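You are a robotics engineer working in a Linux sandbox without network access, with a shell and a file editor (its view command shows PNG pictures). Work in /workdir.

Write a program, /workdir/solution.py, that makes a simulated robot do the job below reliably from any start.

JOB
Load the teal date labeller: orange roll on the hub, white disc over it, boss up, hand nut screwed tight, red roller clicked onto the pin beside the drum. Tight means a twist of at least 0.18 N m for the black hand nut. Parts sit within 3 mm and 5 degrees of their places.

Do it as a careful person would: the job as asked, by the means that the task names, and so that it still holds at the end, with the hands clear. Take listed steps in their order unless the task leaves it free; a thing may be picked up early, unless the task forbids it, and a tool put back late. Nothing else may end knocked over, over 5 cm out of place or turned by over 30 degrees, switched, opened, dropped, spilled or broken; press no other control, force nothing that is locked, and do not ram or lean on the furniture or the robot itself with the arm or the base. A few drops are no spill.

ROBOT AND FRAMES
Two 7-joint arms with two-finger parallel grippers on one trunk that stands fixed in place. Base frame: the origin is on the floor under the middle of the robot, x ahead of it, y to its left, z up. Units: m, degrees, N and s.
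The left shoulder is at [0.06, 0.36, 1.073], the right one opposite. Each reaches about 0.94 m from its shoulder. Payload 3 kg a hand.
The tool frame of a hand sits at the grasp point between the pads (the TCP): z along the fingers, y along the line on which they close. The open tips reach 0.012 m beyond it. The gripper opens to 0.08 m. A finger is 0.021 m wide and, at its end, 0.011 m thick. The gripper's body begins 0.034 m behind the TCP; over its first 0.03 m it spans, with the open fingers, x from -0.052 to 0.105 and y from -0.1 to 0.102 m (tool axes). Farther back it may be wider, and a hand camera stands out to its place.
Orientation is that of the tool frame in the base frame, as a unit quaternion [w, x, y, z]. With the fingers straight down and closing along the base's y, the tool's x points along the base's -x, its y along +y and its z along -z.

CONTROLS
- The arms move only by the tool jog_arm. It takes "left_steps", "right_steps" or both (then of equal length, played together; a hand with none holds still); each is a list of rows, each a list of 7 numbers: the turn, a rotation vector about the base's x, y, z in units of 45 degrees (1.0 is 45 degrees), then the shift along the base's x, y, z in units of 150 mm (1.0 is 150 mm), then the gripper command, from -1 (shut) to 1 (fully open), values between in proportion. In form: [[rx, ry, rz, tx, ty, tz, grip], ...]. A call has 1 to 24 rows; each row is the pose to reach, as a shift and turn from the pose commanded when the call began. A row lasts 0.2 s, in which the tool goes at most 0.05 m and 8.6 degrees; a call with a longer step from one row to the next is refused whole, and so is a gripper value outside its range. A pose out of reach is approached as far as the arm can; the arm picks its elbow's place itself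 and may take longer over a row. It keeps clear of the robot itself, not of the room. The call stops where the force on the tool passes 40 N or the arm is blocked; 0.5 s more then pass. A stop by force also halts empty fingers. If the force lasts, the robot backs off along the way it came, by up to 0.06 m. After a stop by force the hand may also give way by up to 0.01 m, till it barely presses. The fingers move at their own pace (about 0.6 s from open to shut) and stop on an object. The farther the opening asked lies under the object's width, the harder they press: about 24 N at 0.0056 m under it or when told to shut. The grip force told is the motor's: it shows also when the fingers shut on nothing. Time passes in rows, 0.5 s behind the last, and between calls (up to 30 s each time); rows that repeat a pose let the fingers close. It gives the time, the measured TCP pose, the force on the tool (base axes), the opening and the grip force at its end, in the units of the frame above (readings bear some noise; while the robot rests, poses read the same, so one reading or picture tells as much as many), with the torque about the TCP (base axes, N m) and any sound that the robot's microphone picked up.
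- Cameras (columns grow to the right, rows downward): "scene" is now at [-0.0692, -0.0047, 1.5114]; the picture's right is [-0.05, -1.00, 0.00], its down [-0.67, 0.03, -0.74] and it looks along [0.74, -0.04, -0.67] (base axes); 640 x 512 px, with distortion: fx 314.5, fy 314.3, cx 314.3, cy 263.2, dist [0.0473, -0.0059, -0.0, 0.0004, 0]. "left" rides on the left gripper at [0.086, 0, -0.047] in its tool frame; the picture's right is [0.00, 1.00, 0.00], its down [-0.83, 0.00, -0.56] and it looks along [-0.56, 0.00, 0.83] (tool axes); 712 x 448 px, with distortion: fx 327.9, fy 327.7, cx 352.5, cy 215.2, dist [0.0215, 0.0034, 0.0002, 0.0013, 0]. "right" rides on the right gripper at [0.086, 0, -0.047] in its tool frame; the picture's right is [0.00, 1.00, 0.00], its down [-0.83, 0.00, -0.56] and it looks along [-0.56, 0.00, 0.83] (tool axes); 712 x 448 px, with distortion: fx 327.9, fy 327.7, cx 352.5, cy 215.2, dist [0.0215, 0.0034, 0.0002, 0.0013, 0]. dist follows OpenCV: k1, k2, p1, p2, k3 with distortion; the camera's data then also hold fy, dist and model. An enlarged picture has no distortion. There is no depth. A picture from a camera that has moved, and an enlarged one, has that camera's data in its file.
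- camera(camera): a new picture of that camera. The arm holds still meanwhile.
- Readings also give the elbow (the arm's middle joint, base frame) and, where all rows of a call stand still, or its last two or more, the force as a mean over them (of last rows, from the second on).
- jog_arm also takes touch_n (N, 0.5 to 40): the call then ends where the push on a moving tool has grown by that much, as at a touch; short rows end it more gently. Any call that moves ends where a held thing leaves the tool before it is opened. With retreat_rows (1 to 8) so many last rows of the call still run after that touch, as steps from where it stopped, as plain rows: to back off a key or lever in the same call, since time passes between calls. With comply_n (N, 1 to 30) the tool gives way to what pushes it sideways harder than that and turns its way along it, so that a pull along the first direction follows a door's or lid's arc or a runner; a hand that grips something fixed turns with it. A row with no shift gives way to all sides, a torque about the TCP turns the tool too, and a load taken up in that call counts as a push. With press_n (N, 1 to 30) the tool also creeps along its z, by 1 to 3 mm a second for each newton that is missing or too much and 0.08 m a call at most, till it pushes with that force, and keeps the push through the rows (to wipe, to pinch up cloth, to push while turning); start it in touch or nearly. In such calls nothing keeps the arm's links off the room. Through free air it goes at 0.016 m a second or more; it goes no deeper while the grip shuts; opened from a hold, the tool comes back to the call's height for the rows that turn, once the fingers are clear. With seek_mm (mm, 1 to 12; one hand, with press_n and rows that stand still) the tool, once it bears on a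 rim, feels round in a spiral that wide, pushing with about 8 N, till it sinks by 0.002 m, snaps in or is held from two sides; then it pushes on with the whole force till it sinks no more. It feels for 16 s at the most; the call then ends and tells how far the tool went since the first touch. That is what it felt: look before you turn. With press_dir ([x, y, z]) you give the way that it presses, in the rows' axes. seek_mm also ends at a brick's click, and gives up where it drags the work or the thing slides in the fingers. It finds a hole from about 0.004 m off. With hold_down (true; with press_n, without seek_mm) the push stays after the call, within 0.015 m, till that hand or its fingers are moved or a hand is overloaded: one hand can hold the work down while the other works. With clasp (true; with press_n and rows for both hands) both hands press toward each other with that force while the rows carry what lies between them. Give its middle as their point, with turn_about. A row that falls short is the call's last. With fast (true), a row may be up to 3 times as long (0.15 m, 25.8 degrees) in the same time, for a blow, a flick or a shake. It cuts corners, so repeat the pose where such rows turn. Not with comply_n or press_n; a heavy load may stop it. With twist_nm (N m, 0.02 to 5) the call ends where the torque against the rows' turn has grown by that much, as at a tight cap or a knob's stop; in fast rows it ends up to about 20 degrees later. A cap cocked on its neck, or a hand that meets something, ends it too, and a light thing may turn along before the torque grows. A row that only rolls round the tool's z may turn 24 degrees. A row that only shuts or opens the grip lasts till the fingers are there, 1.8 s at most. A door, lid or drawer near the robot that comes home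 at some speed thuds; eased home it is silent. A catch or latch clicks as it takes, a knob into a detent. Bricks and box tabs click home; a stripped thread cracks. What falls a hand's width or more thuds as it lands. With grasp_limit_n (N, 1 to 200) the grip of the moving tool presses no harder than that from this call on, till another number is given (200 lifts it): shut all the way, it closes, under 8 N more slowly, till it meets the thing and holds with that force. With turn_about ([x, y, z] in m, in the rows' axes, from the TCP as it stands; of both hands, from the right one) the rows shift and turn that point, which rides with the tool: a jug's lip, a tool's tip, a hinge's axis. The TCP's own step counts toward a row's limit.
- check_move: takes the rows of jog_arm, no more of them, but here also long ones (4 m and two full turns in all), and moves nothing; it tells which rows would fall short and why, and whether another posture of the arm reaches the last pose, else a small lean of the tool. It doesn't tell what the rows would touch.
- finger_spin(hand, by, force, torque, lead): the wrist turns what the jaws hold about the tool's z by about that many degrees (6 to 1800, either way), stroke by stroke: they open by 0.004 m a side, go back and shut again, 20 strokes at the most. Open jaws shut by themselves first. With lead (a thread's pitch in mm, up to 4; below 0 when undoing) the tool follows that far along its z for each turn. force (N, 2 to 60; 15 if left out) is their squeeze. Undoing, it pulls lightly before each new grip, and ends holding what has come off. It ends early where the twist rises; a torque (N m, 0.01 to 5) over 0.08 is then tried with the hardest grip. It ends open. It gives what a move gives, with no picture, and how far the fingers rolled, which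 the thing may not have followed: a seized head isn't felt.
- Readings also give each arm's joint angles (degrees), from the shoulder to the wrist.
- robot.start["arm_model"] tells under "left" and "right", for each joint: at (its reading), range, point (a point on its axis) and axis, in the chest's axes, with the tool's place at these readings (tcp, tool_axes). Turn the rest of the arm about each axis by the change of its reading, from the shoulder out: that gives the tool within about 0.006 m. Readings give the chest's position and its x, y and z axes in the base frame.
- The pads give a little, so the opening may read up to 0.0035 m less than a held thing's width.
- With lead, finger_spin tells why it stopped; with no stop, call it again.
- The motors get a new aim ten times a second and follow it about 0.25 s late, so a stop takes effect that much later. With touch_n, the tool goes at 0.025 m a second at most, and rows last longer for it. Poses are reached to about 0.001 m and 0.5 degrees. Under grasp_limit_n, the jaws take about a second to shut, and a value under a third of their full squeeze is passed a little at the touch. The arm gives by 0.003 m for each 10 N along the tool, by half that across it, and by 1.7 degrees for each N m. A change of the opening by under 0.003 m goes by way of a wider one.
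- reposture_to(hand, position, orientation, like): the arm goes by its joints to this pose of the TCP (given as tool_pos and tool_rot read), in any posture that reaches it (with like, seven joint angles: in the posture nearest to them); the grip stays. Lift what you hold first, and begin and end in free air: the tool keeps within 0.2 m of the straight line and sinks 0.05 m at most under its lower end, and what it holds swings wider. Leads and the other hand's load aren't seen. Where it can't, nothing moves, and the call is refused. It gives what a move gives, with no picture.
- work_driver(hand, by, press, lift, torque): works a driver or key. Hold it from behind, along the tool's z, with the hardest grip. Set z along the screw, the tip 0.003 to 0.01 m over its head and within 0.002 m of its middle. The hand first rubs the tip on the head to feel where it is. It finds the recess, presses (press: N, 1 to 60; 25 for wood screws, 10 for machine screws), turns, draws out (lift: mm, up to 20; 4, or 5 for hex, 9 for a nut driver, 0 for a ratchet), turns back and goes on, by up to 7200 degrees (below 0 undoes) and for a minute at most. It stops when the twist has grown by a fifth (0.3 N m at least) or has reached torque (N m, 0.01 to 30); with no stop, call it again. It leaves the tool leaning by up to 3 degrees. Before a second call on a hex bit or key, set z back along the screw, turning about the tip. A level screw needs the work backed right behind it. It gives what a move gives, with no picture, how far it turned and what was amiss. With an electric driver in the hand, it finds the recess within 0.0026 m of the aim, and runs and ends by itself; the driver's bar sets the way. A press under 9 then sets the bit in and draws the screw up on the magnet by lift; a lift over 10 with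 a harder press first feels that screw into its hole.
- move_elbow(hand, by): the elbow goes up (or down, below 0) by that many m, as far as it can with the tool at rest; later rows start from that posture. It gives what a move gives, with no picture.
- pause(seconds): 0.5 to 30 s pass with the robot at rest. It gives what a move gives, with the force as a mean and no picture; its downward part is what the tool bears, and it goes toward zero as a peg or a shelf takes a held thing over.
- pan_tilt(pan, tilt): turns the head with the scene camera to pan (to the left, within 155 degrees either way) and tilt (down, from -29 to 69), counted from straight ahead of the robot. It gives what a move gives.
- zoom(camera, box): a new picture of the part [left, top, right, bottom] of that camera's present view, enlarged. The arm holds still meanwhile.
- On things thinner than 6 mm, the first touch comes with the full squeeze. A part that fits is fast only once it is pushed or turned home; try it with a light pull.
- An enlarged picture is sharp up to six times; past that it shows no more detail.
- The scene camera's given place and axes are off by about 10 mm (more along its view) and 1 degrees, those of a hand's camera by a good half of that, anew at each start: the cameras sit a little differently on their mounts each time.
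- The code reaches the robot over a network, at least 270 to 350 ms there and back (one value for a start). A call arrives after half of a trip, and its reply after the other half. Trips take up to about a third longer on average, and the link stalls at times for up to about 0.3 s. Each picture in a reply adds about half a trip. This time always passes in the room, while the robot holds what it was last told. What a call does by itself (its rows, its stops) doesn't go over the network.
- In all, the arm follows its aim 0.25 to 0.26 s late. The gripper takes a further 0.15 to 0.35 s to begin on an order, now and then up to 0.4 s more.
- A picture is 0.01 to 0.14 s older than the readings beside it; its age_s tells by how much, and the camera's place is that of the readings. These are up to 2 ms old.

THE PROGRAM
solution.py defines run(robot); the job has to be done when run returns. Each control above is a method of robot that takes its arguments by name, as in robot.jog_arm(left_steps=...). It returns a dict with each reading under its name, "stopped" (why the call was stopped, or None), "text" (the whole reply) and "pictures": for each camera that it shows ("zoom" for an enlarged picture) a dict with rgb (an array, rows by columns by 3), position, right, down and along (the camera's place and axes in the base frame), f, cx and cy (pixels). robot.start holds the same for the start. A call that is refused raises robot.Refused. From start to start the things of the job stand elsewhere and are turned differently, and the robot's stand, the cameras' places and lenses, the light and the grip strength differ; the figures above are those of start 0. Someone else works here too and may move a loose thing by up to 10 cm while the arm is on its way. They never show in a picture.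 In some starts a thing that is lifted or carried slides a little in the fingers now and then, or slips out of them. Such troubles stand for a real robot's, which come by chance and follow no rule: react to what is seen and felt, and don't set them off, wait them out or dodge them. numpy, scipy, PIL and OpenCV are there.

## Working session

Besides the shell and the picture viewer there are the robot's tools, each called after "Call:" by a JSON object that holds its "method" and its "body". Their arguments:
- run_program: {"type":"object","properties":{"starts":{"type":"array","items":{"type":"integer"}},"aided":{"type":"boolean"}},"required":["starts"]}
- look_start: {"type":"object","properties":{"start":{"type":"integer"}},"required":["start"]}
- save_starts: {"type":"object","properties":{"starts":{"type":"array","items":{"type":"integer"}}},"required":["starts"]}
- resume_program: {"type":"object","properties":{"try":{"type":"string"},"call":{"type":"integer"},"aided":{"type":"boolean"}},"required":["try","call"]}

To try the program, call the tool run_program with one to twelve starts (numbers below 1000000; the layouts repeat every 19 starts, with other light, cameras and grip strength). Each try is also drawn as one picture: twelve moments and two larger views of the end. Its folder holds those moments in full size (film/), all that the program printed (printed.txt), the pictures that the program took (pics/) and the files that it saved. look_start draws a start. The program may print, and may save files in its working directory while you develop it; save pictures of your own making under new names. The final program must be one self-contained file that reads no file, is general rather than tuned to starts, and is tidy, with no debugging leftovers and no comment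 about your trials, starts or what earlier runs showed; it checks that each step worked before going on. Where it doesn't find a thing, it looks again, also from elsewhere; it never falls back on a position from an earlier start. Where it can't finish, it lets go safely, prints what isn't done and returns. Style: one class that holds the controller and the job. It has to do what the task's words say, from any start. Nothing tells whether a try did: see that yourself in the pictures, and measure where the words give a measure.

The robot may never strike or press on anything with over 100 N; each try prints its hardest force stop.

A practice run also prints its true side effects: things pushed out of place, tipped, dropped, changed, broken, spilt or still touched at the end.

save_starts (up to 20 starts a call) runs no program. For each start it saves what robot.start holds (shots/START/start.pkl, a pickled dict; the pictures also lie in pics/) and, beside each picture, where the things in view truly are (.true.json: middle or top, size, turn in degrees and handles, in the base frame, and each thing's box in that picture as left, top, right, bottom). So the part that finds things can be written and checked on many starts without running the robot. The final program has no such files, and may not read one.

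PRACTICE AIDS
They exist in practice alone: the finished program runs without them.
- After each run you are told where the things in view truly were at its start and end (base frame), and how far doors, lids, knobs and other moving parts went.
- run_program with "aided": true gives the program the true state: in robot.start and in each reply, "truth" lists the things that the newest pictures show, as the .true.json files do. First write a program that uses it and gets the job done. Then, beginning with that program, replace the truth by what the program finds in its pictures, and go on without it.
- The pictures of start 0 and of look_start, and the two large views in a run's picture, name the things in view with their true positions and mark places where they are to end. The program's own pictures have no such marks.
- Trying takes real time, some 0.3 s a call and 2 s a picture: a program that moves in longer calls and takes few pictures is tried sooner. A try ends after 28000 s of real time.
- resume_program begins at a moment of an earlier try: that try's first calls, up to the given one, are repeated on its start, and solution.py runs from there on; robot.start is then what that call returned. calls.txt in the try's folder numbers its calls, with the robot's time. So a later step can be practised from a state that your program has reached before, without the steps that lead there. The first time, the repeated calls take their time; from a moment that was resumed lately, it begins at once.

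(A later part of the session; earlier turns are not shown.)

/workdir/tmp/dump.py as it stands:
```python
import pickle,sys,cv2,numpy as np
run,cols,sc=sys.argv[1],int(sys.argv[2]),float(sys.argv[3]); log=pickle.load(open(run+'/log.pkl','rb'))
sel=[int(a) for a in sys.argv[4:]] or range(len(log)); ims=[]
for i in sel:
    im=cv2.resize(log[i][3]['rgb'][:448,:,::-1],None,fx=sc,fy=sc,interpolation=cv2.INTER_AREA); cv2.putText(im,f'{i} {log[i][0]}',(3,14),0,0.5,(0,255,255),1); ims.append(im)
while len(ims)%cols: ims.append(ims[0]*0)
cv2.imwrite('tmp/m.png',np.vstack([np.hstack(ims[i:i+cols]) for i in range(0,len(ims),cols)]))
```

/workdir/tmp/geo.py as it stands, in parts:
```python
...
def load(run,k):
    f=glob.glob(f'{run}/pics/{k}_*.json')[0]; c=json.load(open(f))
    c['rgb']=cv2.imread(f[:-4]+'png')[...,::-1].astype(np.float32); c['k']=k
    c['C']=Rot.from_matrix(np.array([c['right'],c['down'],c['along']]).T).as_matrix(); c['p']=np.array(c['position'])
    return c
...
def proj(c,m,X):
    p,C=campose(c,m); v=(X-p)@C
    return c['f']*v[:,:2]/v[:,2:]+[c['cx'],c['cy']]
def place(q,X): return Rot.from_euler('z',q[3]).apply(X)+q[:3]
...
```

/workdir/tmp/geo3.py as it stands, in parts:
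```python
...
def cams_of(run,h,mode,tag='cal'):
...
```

View /workdir/tmp/m.png

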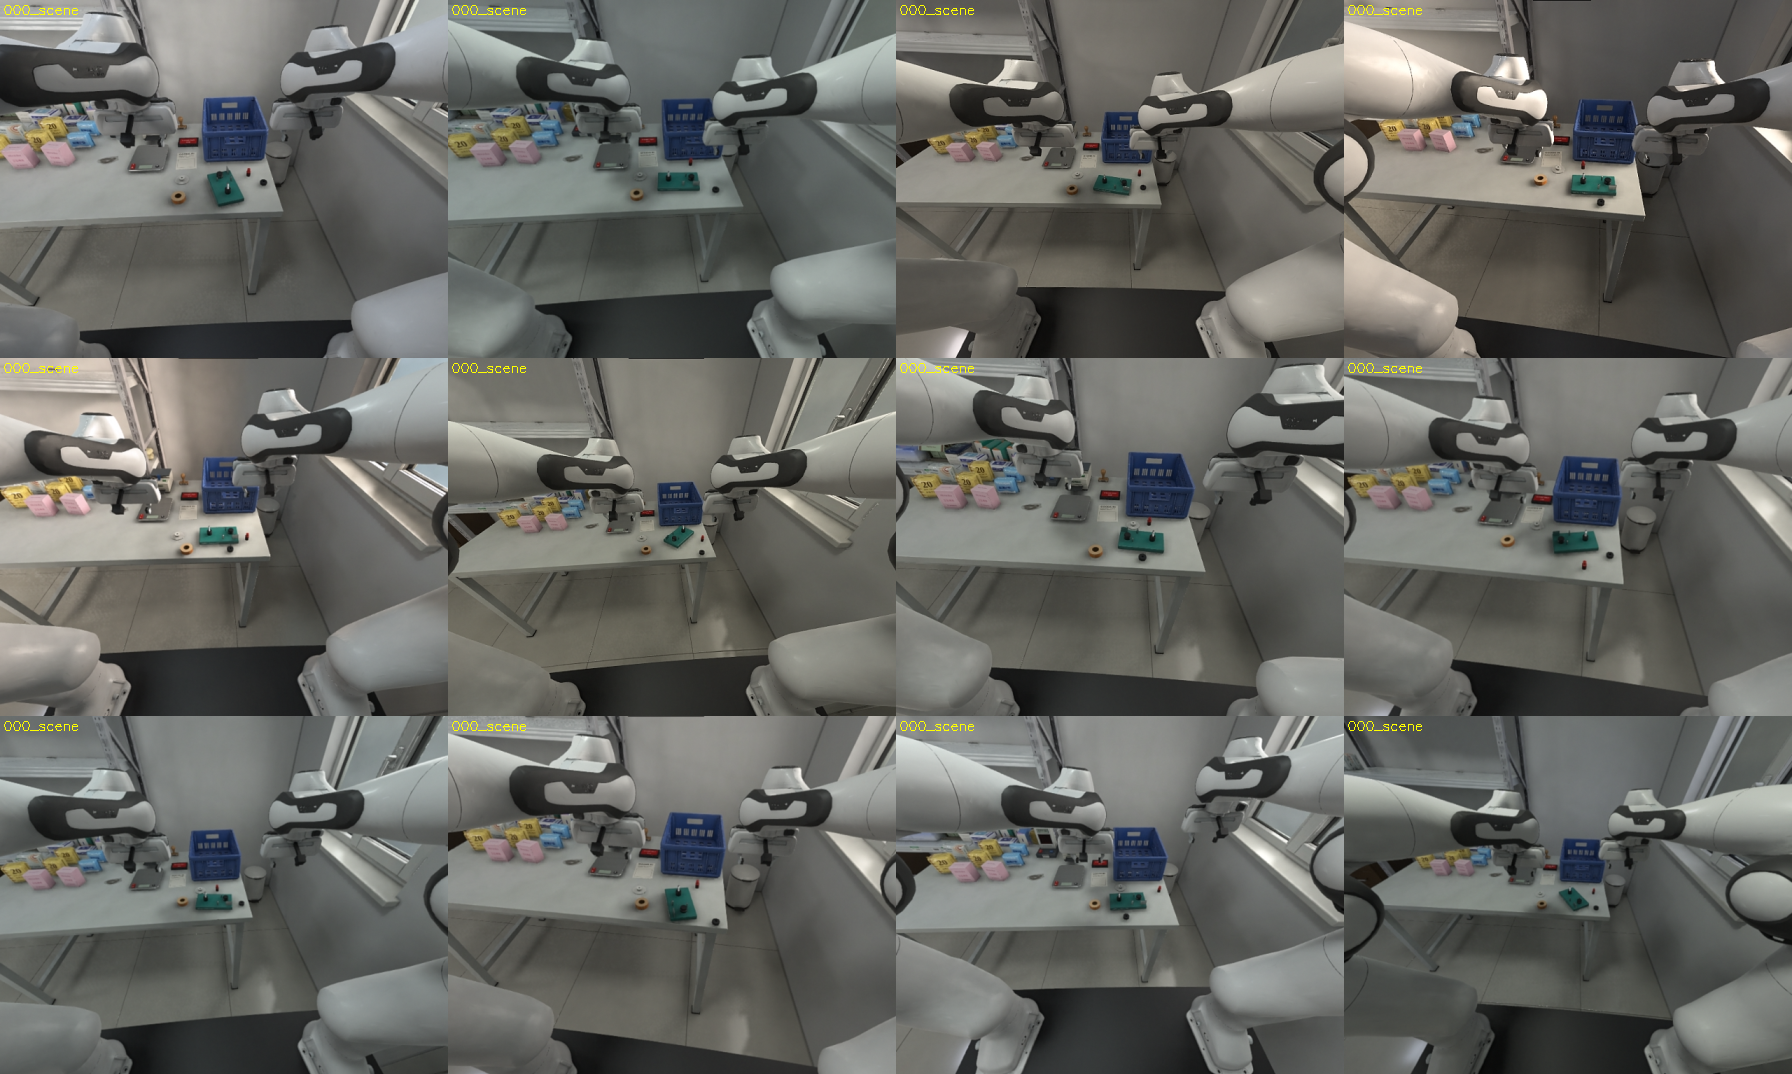

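```bash
cd /workdir; cat tmp/e6.py; python3 - <<'E'
import pickle
for s in (0,3,11,14):
    log=pickle.load(open(f'runs/008_start{s}/log.pkl','rb'))
    print(s,[(i,l[0],l[1],l[3]['rgb'].shape[:2],round(l[3]['f'])) for i,l in enumerate(log)])
log=pickle.load(open(f'runs/004_start0/log.pkl','rb'))
print([(i,l[0],l[1],l[3]['rgb'].shape[:2],round(l[3]['f'])) for i,l in enumerate(log)])
E
python3 tmp/dump.py runs/008_start3 4 0.6 2 3 4 5 6 7 8 9 10 11 12 13 14 15
```

```text
def run(robot):
    b=B(robot)
    try: job(b)
    finally: b.save()
def job(b):
    robot=b.r
    L=np.array(b.truth['date labeller']['centre']); L[2]=0.885
    S={'left':np.array([0.06,0.36,0]),'right':np.array([0.06,-0.36,0])}
    PARK={'left':[0.40,0.40,1.2],'right':[0.40,-0.36,1.2]}
    b.move('right',PARK['right']); b.move('left',PARK['left'])
    b.shot('left','park'); b.shot('right','park')
    r=robot.zoom(camera='scene',box=[190,190,440,350]); b.log.append(('scene','scene',None,r['pictures']['zoom']))
    for h in ('left','right'):
        v=L-S[h]; phi=np.degrees(np.arctan2(v[1],v[0]))
        for dy,tilt,back,side in ((0,0,0.10,0.0),(-70,0,0.02,0.08),(70,0,0.02,-0.08),(0,-20,0.17,0.07),(0,20,0.03,-0.07),(-35,0,0.06,-0.1)):
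            Yw=Rot.from_euler('z',phi+dy,degrees=True)
            p=L-Yw.apply([back,side,0]); p[2]=1.07
            b.move(h,p,down(phi+dy,tilt),hold=2)
            b.look(h,L,0.105,'cal')
            if dy==0 and tilt==0: b.look(h,L,0.5,'wide')
        b.move(h,PARK[h],down(0))
    pickle.dump(b.truth,open('truth.pkl','wb'))
0 [(0, 'park', 'left', (448, 712), 328), (1, 'park', 'right', (448, 712), 328), (2, 'scene', 'scene', (512, 640), 811), (3, 'cal', 'left', (449, 712), 636), (4, 'wide', 'left', (449, 712), 332), (5, 'cal', 'left', (449, 712), 540), (6, 'cal', 'left', (449, 712), 540), (7, 'cal', 'left', (449, 712), 716), (8, 'cal', 'left', (449, 712), 589), (9, 'cal', 'left', (449, 712), 588), (10, 'cal', 'right', (449, 712), 634), (11, 'wide', 'right', (449, 712), 332), (12, 'cal', 'right', (449, 712), 540), (13, 'cal', 'right', (449, 712), 540), (14, 'cal', 'right', (449, 712), 716), (15, 'cal', 'right', (449, 712), 589), (16, 'cal', 'right', (449, 712), 588)]
3 [(0, 'park', 'left', (448, 712), 328), (1, 'park', 'right', (448, 712), 328), (2, 'scene', 'scene', (512, 640), 844), (3, 'cal', 'left', (449, 712), 642), (4, 'wide', 'left', (449, 712), 332), (5, 'cal', 'left', (449, 712), 540), (6, 'cal', 'left', (449, 712), 542), (7, 'cal', 'left', (449, 712), 716), (8, 'cal', 'left', (449, 712), 596), (9, 'cal', 'left', (449, 712), 586), (10, 'cal', 'right', (449, 712), 636), (11, 'wide', 'right', (449, 712), 332), (12, 'cal', 'right', (449, 712), 540), (13, 'cal', 'right', (449, 712), 540), (14, 'cal', 'right', (449, 712), 712), (15, 'cal', 'right', (449, 712), 591), (16, 'cal', 'right', (449, 712), 588)]
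11 [(0, 'park', 'left', (448, 712), 328), (1, 'park', 'right', (448, 712), 328), (2, 'scene', 'scene', (512, 640), 623), (3, 'cal', 'left', (449, 712), 634), (4, 'wide', 'left', (449, 712), 332), (5, 'cal', 'left', (449, 712), 540), (6, 'cal', 'left', (449, 712), 540), (7, 'cal', 'left', (449, 712), 716), (8, 'cal', 'left', (449, 712), 594), (9, 'cal', 'left', (449, 712), 586), (10, 'cal', 'right', (449, 712), 634), (11, 'wide', 'right', (449, 712), 332), (12, 'cal', 'right', (449, 712), 540), (13, 'cal', 'right', (449, 712), 540), (14, 'cal', 'right', (449, 712), 716), (15, 'cal', 'right', (449, 712), 594), (16, 'cal', 'right', (449, 712), 580)]
14 [(0, 'park', 'left', (448, 712), 328), (1, 'park', 'right', (448, 712), 328), (2, 'scene', 'scene', (512, 640), 652), (3, 'cal', 'left', (449, 712), 634), (4, 'wide', 'left', (449, 712), 332), (5, 'cal', 'left', (449, 712), 540), (6, 'cal', 'left', (449, 712), 540), (7, 'cal', 'left', (449, 712), 712), (8, 'cal', 'left', (449, 712), 589), (9, 'cal', 'left', (449, 712), 586), (10, 'cal', 'right', (449, 712), 636), (11, 'wide', 'right', (449, 712), 332), (12, 'cal', 'right', (449, 712), 540), (13, 'cal', 'right', (449, 712), 538), (14, 'cal', 'right', (449, 712), 712), (15, 'cal', 'right', (449, 712), 589), (16, 'cal', 'right', (449, 712), 591)]
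[(0, 'orange label roll above', 'left', (449, 712), 760), (1, 'orange label roll pre', 'left', (448, 712), 328), (2, 'orange label roll pre', 'left', (449, 712), 621), (3, 'orange label roll at', 'left', (448, 712), 328), (4, 'orange label roll held', 'left', (448, 712), 328), (5, 'orange label roll held', 'left', (449, 712), 628), (6, 'orange label roll over', 'left', (448, 712), 328), (7, 'orange label roll down', 'left', (448, 712), 328), (8, 'orange label roll left', 'left', (448, 712), 328), (9, 'white guide disc above', 'left', (449, 712), 756), (10, 'white guide disc pre', 'left', (448, 712), 328), (11, 'white guide disc pre', 'left', (449, 712), 601), (12, 'white guide disc at', 'left', (448, 712), 328), (13, 'white guide disc held', 'left', (448, 712), 328), (14, 'white guide disc held', 'left', (449, 712), 628), (15, 'white guide disc over', 'left', (448, 712), 328), (16, 'white guide disc down', 'left', (448, 712), 328), (17, 'white guide disc left', 'left', (448, 712), 328), (18, 'black hand nut above', 'right', (449, 712), 772), (19, 'black hand nut pre', 'right', (448, 712), 328), (20, 'black hand nut pre', 'right', (449, 712), 594), (21, 'black hand nut at', 'right', (448, 712), 328), (22, 'black hand nut held', 'right', (448, 712), 328), (23, 'black hand nut held', 'right', (449, 712), 628), (24, 'black hand nut over', 'right', (448, 712), 328), (25, 'black hand nut down', 'right', (448, 712), 328)]Traceback (most recent call last):
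  File "/workdir/tmp/dump.py", line 7, in <module>
    cv2.imwrite('tmp/m.png',np.vstack([np.hstack(ims[i:i+cols]) for i in range(0,len(ims),cols)]))
                            ~~~~~~~~~^^^^^^^^^^^^^^^^^^^^^^^^^^^^^^^^^^^^^^^^^^^^^^^^^^^^^^^^^^^^
    return _nx.concatenate(arrs, 0, dtype=dtype, casting=casting)
           ~~~~~~~~~~~~~~~^^^^^^^^^^^^^^^^^^^^^^^^^^^^^^^^^^^^^^^
ValueError: all the input array dimensions except for the concatenation axis must match exactly, but along dimension 1, the array at index 0 has size 1665 and the array at index 1 has size 1708
```

View /workdir/tmp/m.png

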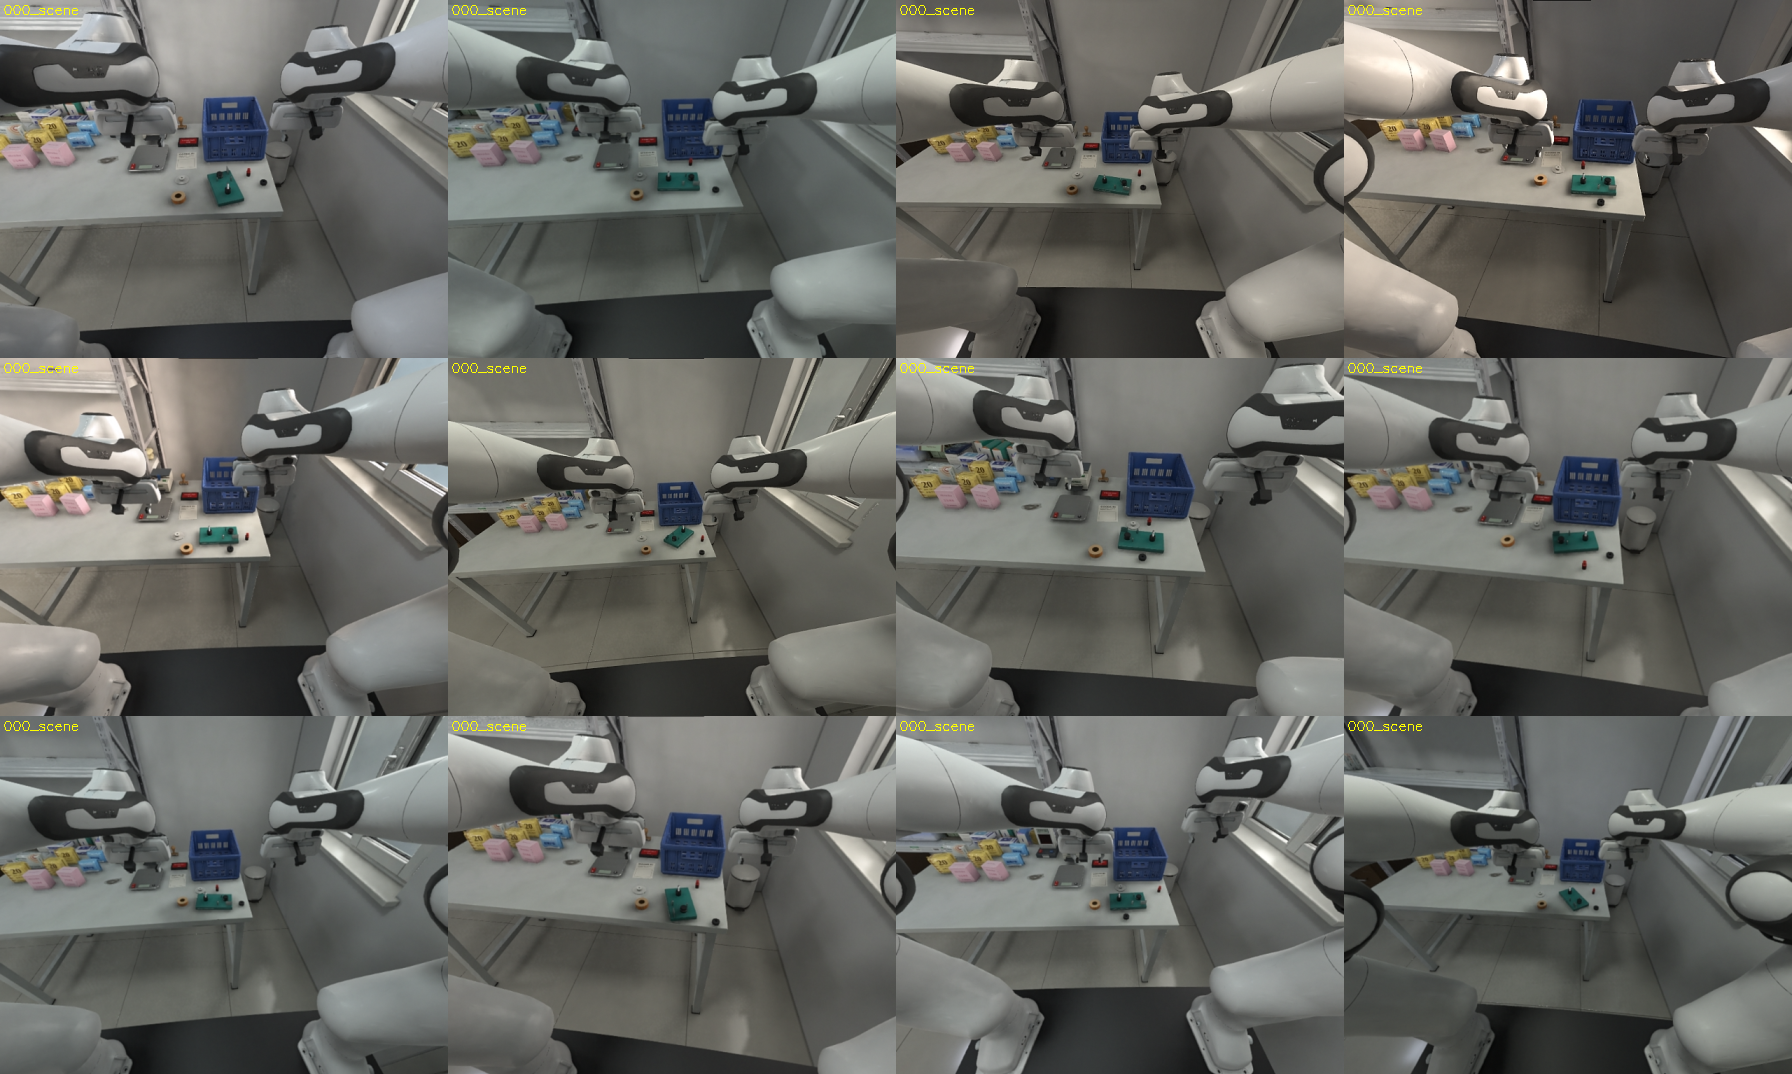

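```bash
cd /workdir; python3 tmp/dump.py runs/008_start3 4 0.6 0 3 4 5 6 7 8 9 1 11 12 13; cp tmp/m.png tmp/m2.png; python3 tmp/dump.py runs/004_start0 5 0.5 1 3 4 6 7 10 12 13 15 16 19 21 22 24 25
```

```text
(no output)
```

View /workdir/tmp/m2.png

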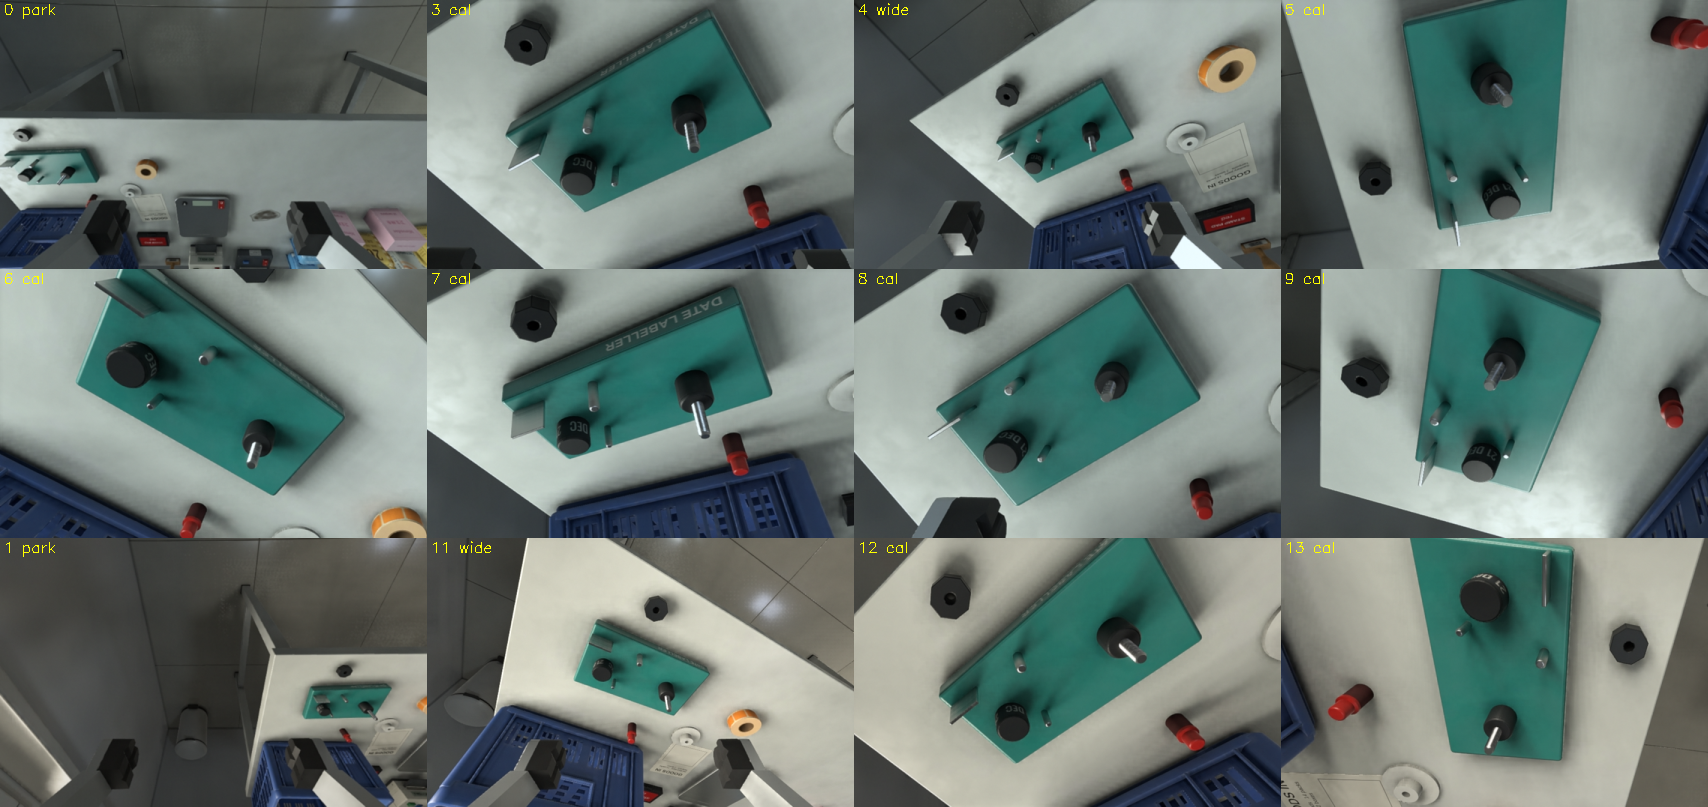

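View /workdir/tmp/m.png

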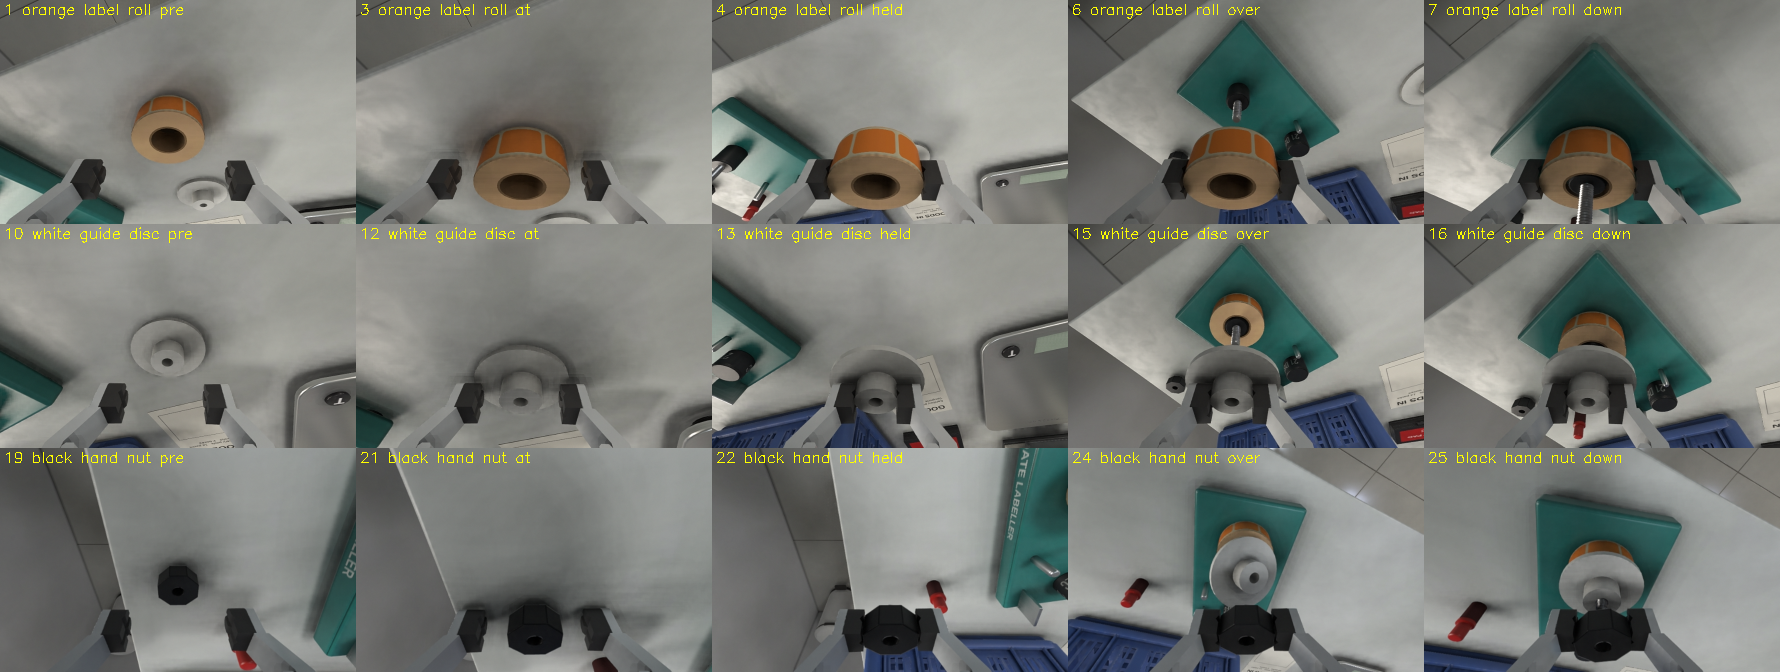

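```bash
cd /workdir; cat > tmp/p1.py <<'E'
import sys; sys.path.insert(0,'tmp')
from geo3 import *
# rectified top view of the labeller at two heights, plus nut close-ups and the scene zooms
ims=[]
for s,h,k in ((3,'left',4),(3,'right',2),(0,'right',0),(14,'right',1)):
    q,m=pickle.load(open(f'tmp/cal_{s}_{h}_tcp.pkl','rb')); c=cams_of(f'runs/008_start{s}',h,'tcp')[k]
    im=c['rgb'][...,::-1].astype(np.uint8).copy()
    B=np.array([[x,y,z] for x in (66,94) for y in (-40,-36) for z in (24,50)])/1000
    uv=proj(c,m,place(q,B)); ce=uv.mean(0).astype(int)
    im=cv2.resize(im,None,fx=2,fy=2); cv2.polylines(im,[cv2.convexHull((uv*2+.5).astype(np.int32))],True,(0,255,255),1)
    im=cv2.copyMakeBorder(im,200,200,200,200,0); ims.append(im[ce[1]*2:ce[1]*2+400,ce[0]*2:ce[0]*2+400])
log=pickle.load(open('runs/004_start0/log.pkl','rb'))
r2=[cv2.resize((255*(log[i][3]['rgb'][...,::-1]/255.)**0.5).astype(np.uint8),(533,336)) for i in (18,20,23)]
r3=[cv2.resize(pickle.load(open(f'runs/008_start{s}/log.pkl','rb'))[2][3]['rgb'][...,::-1],(400,320)) for s in (0,3,11,14)]
cv2.imwrite('tmp/m.png',np.vstack([np.hstack(ims),np.pad(np.hstack(r2),((0,0),(0,1),(0,0))),np.hstack(r3)]))
E
python3 tmp/p1.py; cat runs/005_start0/printed.txt | cut -c1-330 | tail -30
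```

```text
right_grip_force: 0.1
right_joint angles: [18.6, 22.0, 12.2, 112.0, -4.6, 46.8, 8.4]
fingers rolled: 720.0
strokes: 6
  z [0.0003 0.0002 0.0749] {'name': 'black hand nut', 'centre': [0.59, -0.049, 0.923], 'size': [0.032, 0.032, 0.017], 'yaw': 100.0, 'tilt': 0, 'foot_top_z': [0.915, 0.932]} [0.634, -0.038, 0.887] 14.0
time: 263.2
right_tool_pos: [0.5905, -0.0489, 0.9218]
right_tool_rot: [-0.009, -0.21, 0.977, 0.016]
right_force: [-0.7, 0.0, -0.7]
right_mean force: [-0.02, 0.08, 0.01]
right_wrist_torque: [0.03, -0.02, 0.01]
right_finger_gap: 0.0478
right_grip_force: 0.0
right_joint angles: [18.4, 22.3, 12.3, 111.9, -3.5, 46.7, 7.9]
fingers rolled: 720.0
strokes: 6
  z [0.0001 0.0002 0.0718] {'name': 'black hand nut', 'centre': [0.59, -0.049, 0.921], 'size': [0.032, 0.032, 0.017], 'yaw': 99.0, 'tilt': 0, 'foot_top_z': [0.912, 0.929]} [0.634, -0.038, 0.887] 14.0
time: 292.7
right_tool_pos: [0.5895, -0.0494, 0.9213]
right_tool_rot: [-0.001, -0.529, 0.848, 0.015]
right_force: [-0.2, 0.1, -0.9]
right_mean force: [-0.03, 0.31, 0.02]
right_wrist_torque: [0.0, -0.04, 0.02]
right_finger_gap: 0.0471
right_grip_force: 0.1
right_joint angles: [12.8, 22.7, 18.2, 112.3, -7.2, 46.4, -29.1]
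fingers rolled: 137.0
strokes: 4
stopped: the twist at the wrist rose to the torque asked for
  z [-0.0009 -0.0003  0.0713] {'name': 'black hand nut', 'centre': [0.59, -0.049, 0.921], 'size': [0.032, 0.032, 0.017], 'yaw': 78.0, 'tilt': 0, 'foot_top_z': [0.912, 0.929]} [0.634, -0.038, 0.887] 14.0
```

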